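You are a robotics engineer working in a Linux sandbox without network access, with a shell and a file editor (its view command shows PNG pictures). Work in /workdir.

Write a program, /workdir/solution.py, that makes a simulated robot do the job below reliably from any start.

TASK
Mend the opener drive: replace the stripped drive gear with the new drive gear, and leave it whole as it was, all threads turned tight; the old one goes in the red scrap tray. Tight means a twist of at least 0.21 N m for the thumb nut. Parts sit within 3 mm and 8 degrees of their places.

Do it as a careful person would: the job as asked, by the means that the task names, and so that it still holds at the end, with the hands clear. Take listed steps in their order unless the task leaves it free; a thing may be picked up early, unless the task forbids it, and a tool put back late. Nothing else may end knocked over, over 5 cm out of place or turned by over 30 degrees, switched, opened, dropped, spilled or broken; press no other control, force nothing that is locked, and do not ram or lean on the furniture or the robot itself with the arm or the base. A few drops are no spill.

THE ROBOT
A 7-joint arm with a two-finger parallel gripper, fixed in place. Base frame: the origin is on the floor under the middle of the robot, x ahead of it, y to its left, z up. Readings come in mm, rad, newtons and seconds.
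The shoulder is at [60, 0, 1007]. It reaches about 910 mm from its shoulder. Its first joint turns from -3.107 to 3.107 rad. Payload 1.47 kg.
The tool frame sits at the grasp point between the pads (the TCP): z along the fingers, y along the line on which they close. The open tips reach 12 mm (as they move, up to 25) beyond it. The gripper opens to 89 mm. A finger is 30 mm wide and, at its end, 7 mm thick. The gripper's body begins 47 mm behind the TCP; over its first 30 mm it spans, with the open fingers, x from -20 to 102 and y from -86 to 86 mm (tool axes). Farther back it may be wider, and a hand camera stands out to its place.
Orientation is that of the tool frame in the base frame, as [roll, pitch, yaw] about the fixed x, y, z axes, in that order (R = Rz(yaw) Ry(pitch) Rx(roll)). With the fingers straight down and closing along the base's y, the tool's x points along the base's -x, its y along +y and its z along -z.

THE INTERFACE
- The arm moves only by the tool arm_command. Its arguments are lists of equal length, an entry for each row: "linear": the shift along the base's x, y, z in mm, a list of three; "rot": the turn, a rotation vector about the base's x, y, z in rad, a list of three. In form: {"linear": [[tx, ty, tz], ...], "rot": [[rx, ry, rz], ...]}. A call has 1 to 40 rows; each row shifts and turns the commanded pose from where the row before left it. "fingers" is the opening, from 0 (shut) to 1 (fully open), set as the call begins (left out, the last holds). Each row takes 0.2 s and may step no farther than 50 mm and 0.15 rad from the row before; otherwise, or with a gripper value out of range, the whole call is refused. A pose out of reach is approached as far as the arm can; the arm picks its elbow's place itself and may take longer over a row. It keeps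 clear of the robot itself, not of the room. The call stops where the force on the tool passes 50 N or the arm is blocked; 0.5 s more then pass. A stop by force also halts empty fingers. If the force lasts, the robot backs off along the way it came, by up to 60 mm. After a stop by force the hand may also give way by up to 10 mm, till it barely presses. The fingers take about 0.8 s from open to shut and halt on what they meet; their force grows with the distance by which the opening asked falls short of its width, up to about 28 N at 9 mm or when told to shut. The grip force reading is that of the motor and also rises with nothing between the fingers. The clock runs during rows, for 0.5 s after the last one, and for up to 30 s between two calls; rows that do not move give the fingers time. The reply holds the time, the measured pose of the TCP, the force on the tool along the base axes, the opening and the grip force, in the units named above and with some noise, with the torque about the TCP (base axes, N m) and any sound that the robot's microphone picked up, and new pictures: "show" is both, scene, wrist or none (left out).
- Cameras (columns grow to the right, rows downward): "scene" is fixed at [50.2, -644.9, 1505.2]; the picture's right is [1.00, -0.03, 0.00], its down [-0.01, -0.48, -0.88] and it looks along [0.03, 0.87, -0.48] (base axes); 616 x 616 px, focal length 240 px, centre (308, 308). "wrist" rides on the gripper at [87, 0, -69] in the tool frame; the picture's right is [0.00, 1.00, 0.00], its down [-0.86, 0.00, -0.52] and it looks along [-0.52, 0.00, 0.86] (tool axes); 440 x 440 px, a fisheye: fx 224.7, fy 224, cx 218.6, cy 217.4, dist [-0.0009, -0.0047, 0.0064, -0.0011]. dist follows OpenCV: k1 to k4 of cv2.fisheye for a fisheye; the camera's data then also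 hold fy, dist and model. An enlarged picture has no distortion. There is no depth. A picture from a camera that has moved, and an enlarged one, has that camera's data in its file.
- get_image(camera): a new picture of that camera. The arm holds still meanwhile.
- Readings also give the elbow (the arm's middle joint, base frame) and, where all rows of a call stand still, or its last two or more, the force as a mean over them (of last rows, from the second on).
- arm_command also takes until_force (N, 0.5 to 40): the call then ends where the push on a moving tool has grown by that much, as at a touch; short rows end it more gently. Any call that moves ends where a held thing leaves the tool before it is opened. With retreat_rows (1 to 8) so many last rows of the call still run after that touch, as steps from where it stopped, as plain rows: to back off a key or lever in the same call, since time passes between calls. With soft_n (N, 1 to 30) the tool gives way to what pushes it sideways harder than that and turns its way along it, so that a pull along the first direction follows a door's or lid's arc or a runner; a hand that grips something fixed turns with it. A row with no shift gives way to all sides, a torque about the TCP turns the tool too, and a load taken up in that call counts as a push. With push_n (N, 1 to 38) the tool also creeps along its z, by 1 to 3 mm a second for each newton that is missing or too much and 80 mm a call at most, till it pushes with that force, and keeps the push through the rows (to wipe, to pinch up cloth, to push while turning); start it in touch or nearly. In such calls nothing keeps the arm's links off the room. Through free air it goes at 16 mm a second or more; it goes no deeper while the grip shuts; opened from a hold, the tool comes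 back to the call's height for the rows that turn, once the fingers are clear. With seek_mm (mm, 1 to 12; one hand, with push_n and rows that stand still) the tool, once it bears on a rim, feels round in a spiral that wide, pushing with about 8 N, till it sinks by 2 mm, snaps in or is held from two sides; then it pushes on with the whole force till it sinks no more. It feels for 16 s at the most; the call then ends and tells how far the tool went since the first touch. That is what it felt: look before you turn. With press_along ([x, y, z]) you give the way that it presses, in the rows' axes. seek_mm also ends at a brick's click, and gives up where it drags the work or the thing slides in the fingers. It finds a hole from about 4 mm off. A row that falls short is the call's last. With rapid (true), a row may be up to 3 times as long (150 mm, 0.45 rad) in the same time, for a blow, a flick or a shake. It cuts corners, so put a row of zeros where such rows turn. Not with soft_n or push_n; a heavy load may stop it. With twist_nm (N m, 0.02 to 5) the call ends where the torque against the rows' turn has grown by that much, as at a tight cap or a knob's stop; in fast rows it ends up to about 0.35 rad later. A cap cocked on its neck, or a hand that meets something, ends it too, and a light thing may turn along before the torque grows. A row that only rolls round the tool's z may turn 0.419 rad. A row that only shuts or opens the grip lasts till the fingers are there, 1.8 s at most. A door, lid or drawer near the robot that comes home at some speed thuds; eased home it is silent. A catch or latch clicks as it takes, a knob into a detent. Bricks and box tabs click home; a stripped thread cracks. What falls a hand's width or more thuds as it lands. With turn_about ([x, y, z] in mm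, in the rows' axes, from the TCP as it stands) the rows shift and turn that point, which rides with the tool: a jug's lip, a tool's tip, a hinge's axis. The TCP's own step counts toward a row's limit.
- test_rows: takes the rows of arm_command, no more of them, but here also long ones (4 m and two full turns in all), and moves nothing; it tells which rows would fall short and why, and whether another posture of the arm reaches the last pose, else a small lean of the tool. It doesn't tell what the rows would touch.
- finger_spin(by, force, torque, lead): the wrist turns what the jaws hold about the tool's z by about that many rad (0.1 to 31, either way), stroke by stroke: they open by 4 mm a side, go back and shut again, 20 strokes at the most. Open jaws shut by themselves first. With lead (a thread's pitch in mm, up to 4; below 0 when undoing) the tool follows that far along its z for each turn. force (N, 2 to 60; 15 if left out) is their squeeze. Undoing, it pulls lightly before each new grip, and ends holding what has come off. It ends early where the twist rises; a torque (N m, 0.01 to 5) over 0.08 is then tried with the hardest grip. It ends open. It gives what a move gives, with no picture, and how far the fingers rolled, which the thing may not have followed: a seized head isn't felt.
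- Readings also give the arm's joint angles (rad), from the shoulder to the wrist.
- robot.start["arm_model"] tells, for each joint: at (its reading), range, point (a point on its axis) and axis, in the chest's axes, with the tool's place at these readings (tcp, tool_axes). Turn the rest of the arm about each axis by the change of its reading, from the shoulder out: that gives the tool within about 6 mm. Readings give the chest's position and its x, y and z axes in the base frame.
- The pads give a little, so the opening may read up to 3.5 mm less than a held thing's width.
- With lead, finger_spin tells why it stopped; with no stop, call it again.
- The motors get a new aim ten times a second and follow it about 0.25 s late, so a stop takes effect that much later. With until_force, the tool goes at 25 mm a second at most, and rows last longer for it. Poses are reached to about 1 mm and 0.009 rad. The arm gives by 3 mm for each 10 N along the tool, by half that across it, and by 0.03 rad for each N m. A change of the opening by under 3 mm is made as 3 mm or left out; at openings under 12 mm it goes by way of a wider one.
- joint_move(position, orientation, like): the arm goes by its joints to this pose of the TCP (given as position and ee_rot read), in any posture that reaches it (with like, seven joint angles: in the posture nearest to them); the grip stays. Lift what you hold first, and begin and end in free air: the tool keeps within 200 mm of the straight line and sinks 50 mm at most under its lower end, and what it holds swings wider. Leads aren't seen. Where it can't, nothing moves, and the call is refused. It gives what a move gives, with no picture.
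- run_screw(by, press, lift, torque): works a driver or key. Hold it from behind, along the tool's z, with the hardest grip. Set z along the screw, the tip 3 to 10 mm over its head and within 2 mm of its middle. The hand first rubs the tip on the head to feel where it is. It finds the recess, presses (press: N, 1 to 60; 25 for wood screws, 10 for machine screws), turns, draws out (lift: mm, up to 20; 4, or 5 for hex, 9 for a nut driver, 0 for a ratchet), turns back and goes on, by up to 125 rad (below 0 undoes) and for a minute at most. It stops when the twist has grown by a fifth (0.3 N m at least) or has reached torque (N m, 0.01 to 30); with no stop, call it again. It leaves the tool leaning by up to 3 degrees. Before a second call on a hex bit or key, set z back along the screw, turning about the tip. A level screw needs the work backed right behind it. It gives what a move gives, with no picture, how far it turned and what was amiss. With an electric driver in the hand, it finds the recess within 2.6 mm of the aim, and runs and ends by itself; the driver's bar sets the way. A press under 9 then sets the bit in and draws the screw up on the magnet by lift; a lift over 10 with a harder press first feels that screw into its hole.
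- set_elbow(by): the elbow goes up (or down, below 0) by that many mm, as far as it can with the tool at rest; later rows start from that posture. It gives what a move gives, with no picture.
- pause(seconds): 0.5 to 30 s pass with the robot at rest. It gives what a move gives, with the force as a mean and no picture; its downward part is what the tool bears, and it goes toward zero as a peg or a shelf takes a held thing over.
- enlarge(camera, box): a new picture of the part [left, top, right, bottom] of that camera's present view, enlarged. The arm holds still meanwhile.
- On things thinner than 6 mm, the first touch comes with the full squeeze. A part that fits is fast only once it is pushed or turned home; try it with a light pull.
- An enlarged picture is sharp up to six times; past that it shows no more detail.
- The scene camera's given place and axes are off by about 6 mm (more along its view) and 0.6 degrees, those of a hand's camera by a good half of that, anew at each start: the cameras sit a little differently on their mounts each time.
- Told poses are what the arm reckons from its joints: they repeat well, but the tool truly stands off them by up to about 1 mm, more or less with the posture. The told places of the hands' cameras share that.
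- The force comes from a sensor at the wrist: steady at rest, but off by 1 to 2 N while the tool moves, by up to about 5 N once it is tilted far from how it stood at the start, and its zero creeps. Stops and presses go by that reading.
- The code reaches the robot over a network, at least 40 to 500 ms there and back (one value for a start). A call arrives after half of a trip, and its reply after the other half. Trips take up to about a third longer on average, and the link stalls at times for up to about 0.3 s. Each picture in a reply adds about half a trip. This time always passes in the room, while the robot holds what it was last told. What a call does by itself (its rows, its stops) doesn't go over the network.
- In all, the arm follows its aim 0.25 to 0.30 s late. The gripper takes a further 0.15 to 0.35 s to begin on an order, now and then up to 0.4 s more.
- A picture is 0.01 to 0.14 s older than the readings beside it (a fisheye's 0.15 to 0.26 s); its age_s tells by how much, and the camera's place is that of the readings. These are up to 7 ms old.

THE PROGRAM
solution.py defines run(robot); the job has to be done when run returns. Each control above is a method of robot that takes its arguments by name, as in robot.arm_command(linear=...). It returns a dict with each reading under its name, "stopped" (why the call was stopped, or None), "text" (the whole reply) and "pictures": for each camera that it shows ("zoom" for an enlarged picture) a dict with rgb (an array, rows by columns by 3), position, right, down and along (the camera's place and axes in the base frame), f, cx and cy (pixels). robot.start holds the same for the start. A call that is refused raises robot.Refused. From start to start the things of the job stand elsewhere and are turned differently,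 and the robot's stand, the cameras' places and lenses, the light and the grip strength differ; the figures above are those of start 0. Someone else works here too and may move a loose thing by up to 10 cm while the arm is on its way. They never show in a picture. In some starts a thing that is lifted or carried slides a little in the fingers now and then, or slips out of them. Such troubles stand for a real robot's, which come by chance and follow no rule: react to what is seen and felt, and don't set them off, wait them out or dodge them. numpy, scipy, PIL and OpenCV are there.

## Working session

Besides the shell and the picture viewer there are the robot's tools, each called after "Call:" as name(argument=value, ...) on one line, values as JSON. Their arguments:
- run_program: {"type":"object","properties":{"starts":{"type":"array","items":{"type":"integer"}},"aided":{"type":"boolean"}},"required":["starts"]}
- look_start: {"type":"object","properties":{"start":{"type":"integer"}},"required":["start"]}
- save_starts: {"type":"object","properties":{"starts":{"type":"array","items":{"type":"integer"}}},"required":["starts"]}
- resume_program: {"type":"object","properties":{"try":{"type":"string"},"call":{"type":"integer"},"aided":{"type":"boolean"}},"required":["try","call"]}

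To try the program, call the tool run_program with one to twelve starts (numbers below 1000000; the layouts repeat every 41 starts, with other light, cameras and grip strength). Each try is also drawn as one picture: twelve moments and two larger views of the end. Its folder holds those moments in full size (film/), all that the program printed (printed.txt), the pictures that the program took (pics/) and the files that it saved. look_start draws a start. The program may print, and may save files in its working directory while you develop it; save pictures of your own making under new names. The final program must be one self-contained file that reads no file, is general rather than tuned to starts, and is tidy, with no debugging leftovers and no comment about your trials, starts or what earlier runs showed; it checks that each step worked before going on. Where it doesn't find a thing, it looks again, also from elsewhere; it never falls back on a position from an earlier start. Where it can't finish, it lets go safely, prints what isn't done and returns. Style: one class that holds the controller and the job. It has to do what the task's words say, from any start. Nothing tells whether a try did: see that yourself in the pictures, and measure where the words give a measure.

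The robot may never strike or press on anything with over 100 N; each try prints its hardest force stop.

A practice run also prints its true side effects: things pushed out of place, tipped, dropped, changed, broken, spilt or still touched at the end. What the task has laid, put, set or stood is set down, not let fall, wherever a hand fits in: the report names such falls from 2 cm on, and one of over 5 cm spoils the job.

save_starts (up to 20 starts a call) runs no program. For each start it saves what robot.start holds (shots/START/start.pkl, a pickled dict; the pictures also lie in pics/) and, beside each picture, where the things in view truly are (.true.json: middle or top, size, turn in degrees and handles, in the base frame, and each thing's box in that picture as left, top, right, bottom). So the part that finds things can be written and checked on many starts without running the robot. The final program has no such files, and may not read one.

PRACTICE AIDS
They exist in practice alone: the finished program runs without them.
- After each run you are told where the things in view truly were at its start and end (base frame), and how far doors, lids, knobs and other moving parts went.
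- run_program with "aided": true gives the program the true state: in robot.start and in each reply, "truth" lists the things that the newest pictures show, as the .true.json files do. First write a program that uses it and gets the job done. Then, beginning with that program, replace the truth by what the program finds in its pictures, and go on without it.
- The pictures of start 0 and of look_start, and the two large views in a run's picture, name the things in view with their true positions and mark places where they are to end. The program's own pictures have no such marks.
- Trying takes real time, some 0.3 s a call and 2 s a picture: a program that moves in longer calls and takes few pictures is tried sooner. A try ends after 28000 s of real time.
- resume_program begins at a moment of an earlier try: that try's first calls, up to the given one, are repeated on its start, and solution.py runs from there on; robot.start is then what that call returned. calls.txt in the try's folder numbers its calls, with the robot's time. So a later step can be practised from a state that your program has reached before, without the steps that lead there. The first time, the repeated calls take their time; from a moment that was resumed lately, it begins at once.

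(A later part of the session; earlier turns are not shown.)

Call:
run_program(starts=[1,11,2,6,20,21], aided=true)

```text
start 1: the program ran to its end; ended at 695 s after 446 calls; force stops 0; side effects: none; picture: runs/021_start1/film.png
truly, at the start (base frame, mm): new drive gear middle [530.0, -29.0, 758.0], turned 78.0 degrees; shaft bracket middle [650.0, 10.0, 830.0], turned -90.0 degrees; limit gear middle [650.0, 10.0, 844.0], turned -90.0 degrees; thumb nut middle [650.0, 10.0, 858.0], turned -90.0 degrees; stripped drive gear middle [650.0, 10.0, 804.0], turned -90.0 degrees; scrap top [618.0, 247.0, 744.0], turned -84.0 degrees
truly, at the end (base frame, mm): new drive gear middle [650.0, 10.0, 804.0], turned -90.0 degrees; shaft bracket middle [651.0, 10.0, 830.0], turned -90.0 degrees; limit gear middle [650.0, 11.0, 844.0], turned -93.0 degrees; thumb nut middle [650.0, 10.0, 858.0], turned 116.0 degrees; stripped drive gear middle [621.0, 244.0, 762.0], turned -87.0 degrees; scrap top [618.0, 247.0, 744.0], turned -84.0 degrees; red scrap tray middle [618.0, 247.0, 755.0], turned -84.0 degrees; leaflet middle [949.0, 56.0, 873.0], turned -100.0 degrees
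   . 429 t671 [0. 0. 0.] [ 0.    0.   -0.03] () -> [649.7, 9.2, 879.9] F [-1.9, -3.1, 0.4] T 0.07 w 29.5 q7 1.623  
        . 430 t672 [0. 0. 0.] [ 0.    0.   -0.03] () -> [649.8, 9.6, 880.0] F [1.0, -3.2, -0.2] T -0.01 w 29.3 q7 1.655  
        . 431 t673 [0. 0. 0.] [ 0.    0.   -0.03] () -> [649.9, 10.0, 879.8] F [-0.8, -1.4, 0.1] T 0.09 w 29.3 q7 1.682  
        . 432 t674 [0. 0. 0.] [ 0.    0.   -0.03] () -> [649.9, 10.2, 879.8] F [-0.8, -0.4, 0.0] T 0.07 w 29.3 q7 1.707  
        . 433 t676 [0. 0. 0.] [ 0.    0.   -0.03] () -> [649.9, 10.1, 879.7] F [-2.0, -0.1, 0.8] T 0.17 w 28.8 q7 1.737  
        . 434 t677 [0. 0. 0.] [ 0.    0.   -0.03] () -> [649.9, 10.2, 879.7] F [-2.3, -0.1, 0.9] T 0.21 w 28.8 q7 1.763  
        . 435 t678 [0. 0. 0.] [ 0.    0.   -0.03] () -> [649.9, 10.3, 879.7] F [0.7, -0.4, -0.4] T 0.18 w 29.3 q7 1.791  
        . 436 t679 [0. 0. 0.] [ 0.    0.   -0.03] () -> [650.0, 10.4, 879.7] F [0.3, -0.4, -0.2] T 0.2 w 29.3 q7 1.817  
        . 437 t680 [0. 0. 0.] [ 0.    0.   -0.03] () -> [650.1, 10.7, 879.9] F [-1.1, -0.2, 0.7] T 0.35 w 29.3 q7 1.847  
      < tighten True  cpu 0.0
      . 438 t682 [0. 0. 0.] [0. 0. 0.] ((fingers, 0.47)) -> [650.1, 10.6, 879.8] F [-0.5, -0.3, -0.3] T 0.01 w 42.4 q7 1.855  
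      . 439 t683 [ 0.    0.   22.82] [-0.  0.  0.] () -> [649.7, 10.4, 902.4] F [-0.6, -0.4, -0.5] T 0.0 w 42.4 q7 1.862  
      . 440 t684 [ 0.  -1.5  0. ] [-0.  0.  0.] () -> [649.3, 9.0, 902.4] F [-0.7, -0.5, -0.1] T 0.0 w 42.4 q7 1.859  
    < screw_on True  cpu 0.2
    > on_shaft (nut)  t684 call 440
      . 441 t690 [-0.01  1.38  0.  ] [ 0.   -0.    3.53] ((fingers, 1.00)) -> [650.0, 8.2, 902.6] F [-0.6, -0.2, -0.3] T 0.02 w 88.8 q7 -1.489  
      . 442 t691 [0.   0.98 0.  ] [-0.  0. -0.] ((fingers, 1.00)) -> [650.2, 10.2, 902.5] F [-0.8, -0.4, -0.3] T 0.01 w 88.8 q7 -1.482  
      * view 63
      ~ fit P([649.95   9.59 852.35] yaw -94.2 tilt 0.0 sc 0.88)
    < on_shaft P([649.95   9.59 852.35] yaw -94.2 tilt 0.0 sc 0.88) ERR [-0.05 -0.4   0.35] yaw -0.2 tilt 0.0 vs 0 cpu 0.1
  < put_on True  cpu 0.6
< bring None  cpu 2.4
The drive is mended and the stripped gear is in the scrap tray.
> withdraw ()  t692 call 444
  . 445 t694 [-90.  -0. 102.] [ 0.  0. -0.] ((fingers, 1.00)) -> [558.8, 9.7, 1004.0] F [-0.7, -0.7, -0.6] T 0.01 w 88.3 q7 -1.539  
  . 446 t695 [0.49 0.   0.22] [0. 0. 0.] ((fingers, 1.00)) -> [560.7, 9.7, 1005.3] F [-0.6, -0.5, -0.3] T 0.01 w 88.8 q7 -1.539  
< withdraw None  cpu 0.0
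END t 694.6 calls 446 views 64

start 11: the program ran to its end; ended at 914 s after 553 calls; force stops 0; side effects: none; picture: runs/021_start11/film.png
truly, at the start (base frame, mm): new drive gear middle [524.0, 443.0, 758.0], turned -73.0 degrees; shaft bracket middle [417.0, 573.0, 830.0], turned -45.0 degrees; limit gear middle [417.0, 573.0, 844.0], turned -45.0 degrees; thumb nut middle [417.0, 573.0, 858.0], turned -45.0 degrees; stripped drive gear middle [417.0, 573.0, 804.0], turned -45.0 degrees; scrap top [209.0, 693.0, 744.0], turned -46.0 degrees; red scrap tray middle [209.0, 693.0, 755.0], turned -46.0 degrees; leaflet middle [552.0, 703.0, 873.0], turned -45.0 degrees
truly, at the end (base frame, mm): new drive gear middle [418.0, 573.0, 804.0], turned 136.0 degrees; shaft bracket middle [417.0, 573.0, 830.0], turned -45.0 degrees; limit gear middle [417.0, 573.0, 844.0], turned -49.0 degrees; thumb nut middle [418.0, 573.0, 858.0], turned 57.0 degrees; stripped drive gear middle [215.0, 681.0, 762.0], turned -45.0 degrees; scrap top [209.0, 693.0, 744.0], turned -46.0 degrees; leaflet middle [552.0, 703.0, 873.0], turned -45.0 degrees; red scrap tray middle [209.0, 693.0, 755.0], turned -46.0 degrees
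[ 0.12  0.   -5.99] [-0. -0. -0.] () -> [417.7, 572.4, 897.5] F [0.4, 0.4, -0.7] T 0.01 w 29.2 q7 -1.834  
    > slide_on (121.90)  t885 call 537
      . 538 t887 [  0.     0.   -12.63] [ 0.  0. -0.] ((until_force, 10)) -> [417.5, 572.9, 884.2] F [0.5, 0.4, -0.8] T 0.01 w 29.2 q7 -1.829  
    < slide_on True  cpu 0.0
    > screw_on ()  t887 call 538
      . 539 t888 [ 0.    0.   -1.34] [0. 0. 0.] () -> [417.2, 572.6, 883.2] F [0.5, 0.5, -0.9] T 0.0 w 29.2 q7 -1.829  
      . 540 t894 [ 0.52  0.29 -0.95] [ 0.    0.   -3.83] ((twist_nm, 0.13)) -> [417.4, 572.9, 883.7] F [0.4, 0.1, -0.8] T 0.0 w 28.8 q7 1.772  
      . 541 t895 [0.  0.  1.2] [0. 0. 0.] () -> [417.3, 573.0, 884.3] F [0.3, 0.1, -0.9] T 0.0 w 28.8 q7 1.768  
      . 542 t897 [0. 0. 0.] [0. 0. 0.] ((fingers, 0.47)) -> [417.4, 573.1, 884.5] F [0.2, 0.3, -0.4] T 0.01 w 42.5 q7 1.777  
      . 543 t900 [0. 0. 0.] [ 0.   -0.    3.78] () -> [416.6, 573.6, 885.5] F [0.2, 0.6, 0.0] T 0.0 w 42.5 q7 -1.782  
      . 544 t900 [ 0.11 -0.06  2.75] [-0. -0.  0.] () -> [417.0, 573.4, 887.1] F [0.7, 0.5, -0.4] T 0.0 w 42.5 q7 -1.778  
      . 545 t902 [0. 0. 0.] [0. 0. 0.] ((fingers, 0.00)) -> [417.0, 573.5, 888.4] F [-0.3, 0.0, 1.5] T 0.0 w 0.0 q7 -1.787  
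      . 546 t904 [0. 0. 0.] [0. 0. 0.] ((fingers, 0.47)) -> [417.0, 573.2, 887.2] F [0.5, 0.4, -0.5] T 0.0 w 41.9 q7 -1.787  
    < screw_on RAISED InterruptedError()
  < put_on RAISED InterruptedError()
  > recover (nut)  t904 call 546
    . 547 t904 [0. 0. 0.] [0. 0. 0.] ((fingers, 0.47)) -> [417.0, 573.2, 887.3] F [0.4, 0.4, -0.5] T 0.0 w 41.9 q7 -1.787  
    > on_shaft (nut)  t907 call 548
      . 549 t908 [ 0.    0.   15.31] [ 0. -0.  0.] () -> [417.2, 573.5, 903.3] F [0.2, 0.3, -0.6] T 0.01 w 41.9 q7 -1.792  
      . 550 t910 [0. 0. 0.] [ 0.   -0.   -0.61] ((fingers, 1.00)) -> [417.3, 573.0, 903.3] F [0.4, 0.2, -0.5] T 0.01 w 88.7 q7 -1.215  
      * view 82
      ~ fit P([417.82 573.19 851.97] yaw -47.6 tilt 0.6 sc 0.85)
    < on_shaft P([417.82 573.19 851.97] yaw -47.6 tilt 0.6 sc 0.85) ERR [-0.24  0.22 -0.03] yaw 0.4 tilt 0.6 vs 180 cpu 0.2
  < recover None  cpu 0.2
< bring RAISED RuntimeError('the thumb nut could not be brought to its place')
Stopped: the thumb nut could not be brought to its place. Not done: fit the thumb nut.
> withdraw ()  t911 call 552
  . 553 t914 [-63.72 -63.56 102.  ] [-0.  0.  0.] ((fingers, 1.00)) -> [353.1, 509.3, 1004.5] F [0.3, 0.5, -0.5] T 0.01 w 88.7 q7 -1.197  
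< withdraw None  cpu 0.0
END t 913.5 calls 553 views 83

start 2: the program ran to its end; ended at 664 s after 408 calls; force stops 0; side effects: none; picture: runs/021_start2/film.png
truly, at the start (base frame, mm): new drive gear middle [510.0, 308.0, 758.0], turned -130.0 degrees; shaft bracket middle [417.0, 431.0, 830.0], turned -45.0 degrees; limit gear middle [417.0, 431.0, 844.0], turned -45.0 degrees; thumb nut middle [417.0, 431.0, 858.0], turned -45.0 degrees; stripped drive gear middle [417.0, 431.0, 804.0], turned -45.0 degrees; scrap top [266.0, 560.0, 744.0], turned -19.0 degrees; red scrap tray middle [266.0, 560.0, 755.0], turned -19.0 degrees; seed fence middle [6.0, 678.0, 763.0], turned -45.0 degrees
truly, at the end (base frame, mm): new drive gear middle [418.0, 431.0, 804.0], turned 133.0 degrees; shaft bracket middle [417.0, 432.0, 830.0], turned -45.0 degrees; limit gear middle [417.0, 432.0, 844.0], turned -47.0 degrees; thumb nut middle [417.0, 431.0, 858.0], turned 1.0 degrees; stripped drive gear middle [265.0, 563.0, 762.0], turned -45.0 degrees; scrap top [266.0, 560.0, 744.0], turned -19.0 degrees; red scrap tray middle [266.0, 560.0, 755.0], turned -19.0 degrees
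.] () -> [418.0, 431.3, 880.7] F [-2.6, -3.6, 2.2] T 0.0 w 29.4 q7 -1.794  
      . 393 t642 [ 0.    0.   -0.91] [-0.   -0.   -3.79] ((twist_nm, 0.13)) -> [419.2, 431.0, 879.6] F [-0.3, -0.9, -0.2] T -0.06 w 28.8 q7 1.492 stopped in row 19: the torque grew by the amount asked; the commanded pose is now the meas 
      > tighten (0.00)  t642 call 393
        . 394 t643 [0. 0. 0.] [ 0.    0.   -0.03] () -> [419.2, 430.9, 879.6] F [-0.4, -0.2, -0.3] T 0.04 w 28.8 q7 1.518  
        . 395 t644 [0. 0. 0.] [ 0.    0.   -0.03] () -> [419.2, 430.9, 879.6] F [-0.1, 0.5, -0.4] T 0.07 w 28.8 q7 1.541  
        . 396 t646 [0. 0. 0.] [ 0.    0.   -0.03] () -> [419.2, 430.9, 879.6] F [-1.3, -1.3, 0.5] T 0.13 w 28.8 q7 1.571  
        . 397 t647 [0. 0. 0.] [ 0.    0.   -0.03] () -> [419.2, 430.9, 879.6] F [-0.1, 0.5, -0.3] T 0.13 w 28.8 q7 1.597  
        . 398 t648 [0. 0. 0.] [ 0.    0.   -0.03] () -> [419.1, 430.9, 879.6] F [-0.9, -0.4, 0.4] T 0.16 w 28.8 q7 1.627  
        . 399 t650 [0. 0. 0.] [ 0.    0.   -0.03] () -> [419.0, 431.0, 879.6] F [-0.8, 0.0, -0.5] T 0.18 w 29.1 q7 1.655  
        . 400 t651 [0. 0. 0.] [ 0.    0.   -0.03] () -> [418.9, 431.1, 879.5] F [-1.5, -0.9, 0.5] T 0.29 w 29.1 q7 1.684  
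        . 401 t652 [0. 0. 0.] [ 0.    0.   -0.03] () -> [418.9, 431.1, 879.5] F [-1.2, -0.6, 0.9] T 0.35 w 29.1 q7 1.707  
      < tighten True  cpu 0.0
      . 402 t653 [0. 0. 0.] [0. 0. 0.] ((fingers, 0.47)) -> [418.9, 431.1, 879.5] F [-0.5, 0.0, -0.3] T 0.0 w 42.5 q7 1.717  
      . 403 t654 [ 0.    0.   22.77] [-0. -0.  0.] () -> [418.4, 430.8, 902.5] F [-0.4, 0.0, -0.4] T -0.01 w 42.5 q7 1.714  
    < screw_on True  cpu 0.2
    > on_shaft (nut)  t654 call 403
      . 404 t660 [-0.65  0.61  0.  ] [-0.   -0.    3.18] ((fingers, 1.00)) -> [418.9, 431.1, 902.6] F [-0.5, 0.1, -0.2] T 0.0 w 88.7 q7 -1.326  
      . 405 t661 [0. 0. 0.] [-0. -0. -0.] ((fingers, 1.00)) -> [418.9, 431.1, 902.5] F [-0.4, 0.3, -0.3] T -0.01 w 88.7 q7 -1.314  
      * view 57
      ~ fit P([418.57 431.58 851.47] yaw -43.6 tilt 0.1 sc 0.85)
    < on_shaft P([418.57 431.58 851.47] yaw -43.6 tilt 0.1 sc 0.85) ERR [ 1.56  0.57 -0.53] yaw 0.4 tilt 0.1 vs 0 cpu 0.2
  < put_on True  cpu 0.6
< bring None  cpu 1.6
The drive is mended and the stripped gear is in the scrap tray.
> withdraw ()  t662 call 407
  . 408 t664 [-63.59 -63.68 102.  ] [-0.  0. -0.] ((fingers, 1.00)) -> [355.2, 367.8, 1004.3] F [-0.7, 0.2, -0.7] T -0.02 w 88.7 q7 -1.471  
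< withdraw None  cpu 0.0
END t 664.1 calls 408 views 58

start 6: the program ran to its end; ended at 803 s after 436 calls; force stops 0; side effects: none; picture: runs/021_start6/film.png
truly, at the start (base frame, mm): new drive gear middle [635.0, 415.0, 758.0], turned -11.0 degrees; shaft bracket middle [488.0, 502.0, 830.0], turned -45.0 degrees; limit gear middle [488.0, 502.0, 844.0], turned -45.0 degrees; thumb nut middle [488.0, 502.0, 858.0], turned -45.0 degrees; stripped drive gear middle [488.0, 502.0, 804.0], turned -45.0 degrees; scrap top [330.0, 571.0, 744.0], turned -43.0 degrees
truly, at the end (base frame, mm): new drive gear middle [488.0, 502.0, 804.0], turned -45.0 degrees; shaft bracket middle [488.0, 502.0, 830.0], turned -46.0 degrees; limit gear middle [488.0, 502.0, 844.0], turned -49.0 degrees; thumb nut middle [488.0, 502.0, 858.0], turned -175.0 degrees; stripped drive gear middle [332.0, 570.0, 762.0], turned -45.0 degrees; scrap top [330.0, 571.0, 744.0], turned -43.0 degrees; red scrap tray middle [330.0, 571.0, 755.0], turned -43.0 degrees; leaflet middle [605.0, 753.0, 873.0], turned -52.0 degrees
. 419 t770 [0. 0. 0.] [ 0.    0.   -0.03] () -> [487.7, 502.3, 880.1] F [-1.4, -0.5, 1.5] T 0.14 w 29.4 q7 1.869  
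        . 420 t773 [0. 0. 0.] [ 0.    0.   -0.03] () -> [487.5, 502.4, 879.9] F [0.5, 2.1, 0.4] T 0.02 w 29.4 q7 1.904  
        . 421 t774 [0. 0. 0.] [ 0.    0.   -0.03] () -> [487.7, 502.1, 880.0] F [-0.4, 1.9, 0.6] T 0.01 w 29.4 q7 1.929  
        . 422 t776 [0. 0. 0.] [ 0.    0.   -0.03] () -> [487.8, 501.9, 880.2] F [-2.1, -0.8, 0.4] T 0.0 w 29.1 q7 1.96  
        . 423 t778 [0. 0. 0.] [ 0.    0.   -0.03] () -> [487.7, 501.9, 880.3] F [-0.5, 1.4, 0.3] T 0.1 w 29.1 q7 1.983  
        . 424 t779 [0. 0. 0.] [ 0.    0.   -0.03] () -> [487.8, 501.9, 880.3] F [-1.8, -0.5, 0.6] T 0.22 w 28.8 q7 2.007  
        . 425 t781 [0. 0. 0.] [ 0.    0.   -0.03] () -> [487.8, 502.0, 880.4] F [-1.3, -0.4, 0.5] T 0.29 w 29.1 q7 2.035  
        . 426 t782 [0. 0. 0.] [ 0.    0.   -0.03] () -> [487.8, 501.9, 880.6] F [0.5, 0.8, 0.3] T 0.22 w 29.1 q7 2.059  
        . 427 t784 [0. 0. 0.] [ 0.    0.   -0.03] () -> [487.7, 502.2, 880.6] F [0.6, 1.7, 0.2] T 0.24 w 29.1 q7 2.086  
        . 428 t785 [0. 0. 0.] [ 0.    0.   -0.03] () -> [487.7, 502.2, 880.7] F [-0.8, 0.2, 0.2] T 0.35 w 29.4 q7 2.114  
      < tighten True  cpu 0.1
      . 429 t788 [0. 0. 0.] [0. 0. 0.] ((fingers, 0.47)) -> [487.4, 501.8, 880.4] F [-0.5, 0.4, 0.5] T -0.01 w 41.5 q7 2.124  
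      . 430 t789 [ 0.    0.   22.38] [-0. -0. -0.] () -> [487.2, 502.0, 902.6] F [-0.6, 0.3, 0.3] T -0.01 w 41.5 q7 2.128  
      . 431 t790 [ 0.8 -0.2  0. ] [-0. -0. -0.] () -> [488.3, 501.0, 903.2] F [-0.7, 0.4, 0.2] T -0.01 w 41.5 q7 2.133  
    < screw_on True  cpu 0.2
    > on_shaft (nut)  t790 call 431
      . 432 t797 [-1.    0.29  0.  ] [-0.   -0.    3.69] ((fingers, 1.00)) -> [488.9, 502.1, 902.7] F [-0.3, 0.6, 0.2] T -0.01 w 88.3 q7 -1.335  
      . 433 t798 [-0.7  -0.01  0.  ] [ 0. -0. -0.] ((fingers, 1.00)) -> [488.2, 501.2, 902.6] F [-0.3, 0.7, 0.3] T -0.01 w 88.3 q7 -1.332  
      * view 59
      ~ fit P([487.73 501.35 852.14] yaw -54.8 tilt 0.3 sc 0.86)
    < on_shaft P([487.73 501.35 852.14] yaw -54.8 tilt 0.3 sc 0.86) ERR [-0.29 -0.63  0.14] yaw 0.2 tilt 0.3 vs 0 cpu 0.2
  < put_on True  cpu 0.6
< bring None  cpu 1.4
The drive is mended and the stripped gear is in the scrap tray.
> withdraw ()  t800 call 435
  . 436 t802 [-63.43 -63.85 102.  ] [ 0. -0.  0.] ((fingers, 1.00)) -> [424.0, 437.4, 1004.9] F [-0.5, 0.5, 0.6] T 0.0 w 88.3 q7 -1.361  
< withdraw None  cpu 0.0
END t 802.4 calls 436 views 60

start 20: the program ran to its end; ended at 665 s after 426 calls; force stops 0; side effects: none; picture: runs/021_start20/film.png
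truly, at the start (base frame, mm): new drive gear middle [601.0, 22.0, 758.0], turned 42.0 degrees; shaft bracket middle [700.0, 60.0, 830.0], turned -90.0 degrees; limit gear middle [700.0, 60.0, 844.0], turned -90.0 degrees; thumb nut middle [700.0, 60.0, 858.0], turned -90.0 degrees; stripped drive gear middle [700.0, 60.0, 804.0], turned -90.0 degrees; scrap top [711.0, 256.0, 744.0], turned -112.0 degrees
truly, at the end (base frame, mm): new drive gear middle [700.0, 61.0, 804.0], turned -90.0 degrees; shaft bracket middle [700.0, 60.0, 830.0], turned -90.0 degrees; limit gear middle [701.0, 60.0, 844.0], turned -93.0 degrees; thumb nut middle [700.0, 60.0, 858.0], turned 136.0 degrees; stripped drive gear middle [709.0, 255.0, 762.0], turned -90.0 degrees; scrap top [711.0, 256.0, 744.0], turned -112.0 degrees; red scrap tray middle [711.0, 256.0, 755.0], turned -112.0 degrees; leaflet middle [954.0, 134.0, 873.0], turned -91.0 degrees
18 w 30.1 q7 1.822  
        . 409 t640 [0. 0. 0.] [-0.    0.   -0.03] () -> [700.0, 60.0, 880.4] F [0.4, 0.2, 0.0] T 0.07 w 29.4 q7 1.854  
        . 410 t641 [0. 0. 0.] [-0.    0.   -0.03] () -> [700.0, 60.0, 880.4] F [-1.0, 0.2, 0.0] T 0.1 w 29.4 q7 1.88  
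        . 411 t643 [0. 0. 0.] [-0.    0.   -0.03] () -> [700.0, 60.0, 880.4] F [-1.5, 0.2, 0.6] T 0.12 w 29.4 q7 1.908  
        . 412 t644 [0. 0. 0.] [-0.    0.   -0.03] () -> [700.0, 60.0, 880.4] F [-0.4, 0.6, 0.5] T 0.02 w 29.1 q7 1.941  
        . 413 t645 [0. 0. 0.] [-0.    0.   -0.03] () -> [700.0, 60.0, 880.4] F [-1.6, 0.3, 0.6] T 0.06 w 29.1 q7 1.965  
        . 414 t646 [0. 0. 0.] [-0.    0.   -0.03] () -> [700.0, 60.1, 880.4] F [1.5, 0.0, -0.3] T 0.07 w 29.1 q7 1.99  
        . 415 t648 [0. 0. 0.] [-0.    0.   -0.03] () -> [700.1, 60.1, 880.4] F [-1.4, 0.2, 1.0] T 0.27 w 28.8 q7 2.019  
        . 416 t649 [0. 0. 0.] [-0.    0.   -0.03] () -> [700.1, 60.2, 880.4] F [-0.6, 0.3, 1.1] T 0.28 w 29.1 q7 2.042  
        . 417 t650 [0. 0. 0.] [-0.    0.   -0.03] () -> [699.9, 60.0, 880.4] F [2.9, 1.2, -0.1] T 0.24 w 29.1 q7 2.066  
        . 418 t651 [0. 0. 0.] [-0.    0.   -0.03] () -> [699.8, 59.8, 880.4] F [-0.6, 0.1, 0.3] T 0.35 w 29.1 q7 2.096  
      < tighten True  cpu 0.0
      . 419 t652 [0. 0. 0.] [0. 0. 0.] ((fingers, 0.47)) -> [699.8, 59.8, 880.3] F [-0.2, 0.0, 0.1] T 0.0 w 41.6 q7 2.105  
      . 420 t654 [ 0.    0.   22.58] [-0.  0.  0.] () -> [700.1, 59.5, 903.3] F [-0.1, 0.3, -0.6] T 0.01 w 41.6 q7 2.112  
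      . 421 t654 [0.  0.5 0. ] [-0. -0. -0.] () -> [700.2, 59.6, 903.2] F [0.2, 0.2, -0.1] T 0.0 w 41.6 q7 2.11  
    < screw_on True  cpu 0.2
    > on_shaft (nut)  t654 call 421
      . 422 t661 [-0.08  0.79  0.  ] [ 0.   -0.    3.73] ((fingers, 1.00)) -> [699.9, 59.6, 903.5] F [-0.5, 0.3, 0.1] T 0.0 w 89.0 q7 -1.379  
      . 423 t662 [0.   0.79 0.  ] [ 0. -0. -0.] ((fingers, 1.00)) -> [700.0, 61.1, 902.6] F [-0.1, 0.2, -0.2] T 0.01 w 89.0 q7 -1.374  
      * view 58
      ~ fit P([699.95  60.78 852.99] yaw -89.1 tilt 0.2 sc 0.87)
    < on_shaft P([699.95  60.78 852.99] yaw -89.1 tilt 0.2 sc 0.87) ERR [-0.05  0.76  0.99] yaw -0.1 tilt 0.2 vs 0 cpu 0.2
  < put_on True  cpu 0.6
< bring None  cpu 1.6
The drive is mended and the stripped gear is in the scrap tray.
> withdraw ()  t663 call 425
  . 426 t665 [-90.     0.2  102.18] [ 0. -0. -0.] ((fingers, 1.00)) -> [609.5, 60.8, 1005.2] F [-0.2, 0.3, -0.2] T 0.0 w 89.0 q7 -1.398  
< withdraw None  cpu 0.0
END t 664.8 calls 426 views 59

start 21: the program ran to its end; ended at 834 s after 428 calls; force stops 0; side effects: none; picture: runs/021_start21/film.png
truly, at the start (base frame, mm): new drive gear middle [583.0, 42.0, 758.0], turned 11.0 degrees; shaft bracket middle [700.0, 60.0, 830.0], turned -90.0 degrees; thumb nut middle [700.0, 60.0, 858.0], turned -90.0 degrees; stripped drive gear middle [700.0, 60.0, 804.0], turned -90.0 degrees; scrap top [627.0, 276.0, 744.0], turned -80.0 degrees; red scrap tray middle [627.0, 276.0, 755.0], turned -80.0 degrees
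truly, at the end (base frame, mm): new drive gear middle [700.0, 61.0, 804.0], turned -90.0 degrees; shaft bracket middle [700.0, 61.0, 830.0], turned -90.0 degrees; limit gear middle [700.0, 61.0, 844.0], turned -91.0 degrees; thumb nut middle [700.0, 60.0, 858.0], turned 124.0 degrees; stripped drive gear middle [626.0, 276.0, 762.0], turned -90.0 degrees; scrap top [627.0, 276.0, 744.0], turned -80.0 degrees; red scrap tray middle [627.0, 276.0, 755.0], turned -80.0 degrees; leaflet middle [924.0, 85.0, 873.0], turned -91.0 degrees
[0. 0. 0.] [-0.    0.    3.75] () -> [699.9, 60.9, 881.9] F [0.2, -0.3, 0.2] T -0.04 w 42.4 q7 -1.749  
      . 413 t803 [ 0.    0.   -0.46] [ 0.  0. -0.] () -> [700.1, 60.5, 882.0] F [0.6, -0.1, 0.0] T -0.03 w 42.4 q7 -1.745  
      . 414 t804 [ 0.    0.   -0.56] [ 0. -0.  0.] () -> [700.1, 60.4, 881.2] F [0.6, -0.3, 0.0] T -0.03 w 42.4 q7 -1.744  
      . 415 t807 [0. 0. 0.] [0. 0. 0.] ((fingers, 0.00)) -> [700.0, 60.4, 881.3] F [0.1, -0.4, 0.1] T -0.03 w 29.6 q7 -1.744  
      . 416 t808 [ 0.   0.  -1.2] [0. 0. 0.] () -> [700.0, 60.4, 881.3] F [-0.2, -0.5, 1.8] T -0.03 w 29.6 q7 -1.744  
      . 417 t813 [ 0.    0.   -0.89] [-0.   -0.   -3.74] ((twist_nm, 0.13)) -> [700.1, 61.3, 880.4] F [3.8, -0.4, -0.4] T -0.23 w 28.9 q7 1.658 stopped in row 19: the torque grew by the amount asked; the commanded pose is now the meas 
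      > tighten (-0.03)  t813 call 417
        . 418 t814 [0. 0. 0.] [ 0.   -0.   -0.03] () -> [700.2, 61.4, 880.4] F [0.2, 0.2, 0.8] T 0.14 w 28.9 q7 1.676  
        . 419 t816 [0. 0. 0.] [ 0.   -0.   -0.03] () -> [700.3, 61.5, 880.4] F [-0.4, -0.2, 0.3] T 0.13 w 28.9 q7 1.702  
        . 420 t818 [0. 0. 0.] [ 0.   -0.   -0.03] () -> [700.3, 61.6, 880.3] F [-0.7, -0.1, 0.5] T 0.25 w 29.3 q7 1.728  
        . 421 t819 [0. 0. 0.] [ 0.   -0.   -0.03] () -> [700.4, 61.6, 880.3] F [-1.0, -0.1, 0.8] T 0.33 w 29.3 q7 1.758  
      < tighten True  cpu 0.0
      . 422 t821 [0. 0. 0.] [0. 0. 0.] ((fingers, 0.47)) -> [699.6, 61.0, 880.4] F [0.4, 0.1, -0.2] T -0.04 w 42.4 q7 1.759  
      . 423 t822 [ 0.    0.   22.94] [-0. -0. -0.] () -> [699.7, 61.3, 903.7] F [0.9, -0.3, -0.1] T -0.03 w 42.4 q7 1.766  
      . 424 t824 [0. 0. 0.] [ 0. -0. -0.] () -> [699.7, 61.5, 903.2] F [0.3, 0.0, -0.2] T -0.02 w 42.4 q7 1.773  
    < screw_on True  cpu 0.2
    > on_shaft (nut)  t824 call 424
      . 425 t830 [-0.21 -0.58  0.  ] [-0.    0.    3.39] ((fingers, 1.00)) -> [699.9, 61.2, 903.5] F [0.7, 0.2, -0.5] T -0.03 w 88.7 q7 -1.398  
      * view 60
      ~ fit P([700.08  60.5  852.68] yaw -86.2 tilt 0.0 sc 0.87)
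    < on_shaft P([700.08  60.5  852.68] yaw -86.2 tilt 0.0 sc 0.87) ERR [0.07 0.5  0.68] yaw -0.2 tilt 0.0 vs 0 cpu 0.1
  < put_on True  cpu 0.5
< bring None  cpu 1.2
The drive is mended and the stripped gear is in the scrap tray.
> withdraw ()  t831 call 427
  . 428 t834 [-90.    -0.04 102.  ] [-0. -0. -0.] ((fingers, 1.00)) -> [609.7, 61.2, 1005.2] F [-0.1, -0.4, 0.2] T -0.02 w 88.7 q7 -1.412  
< withdraw None  cpu 0.0
END t 834.2 calls 428 views 61
```

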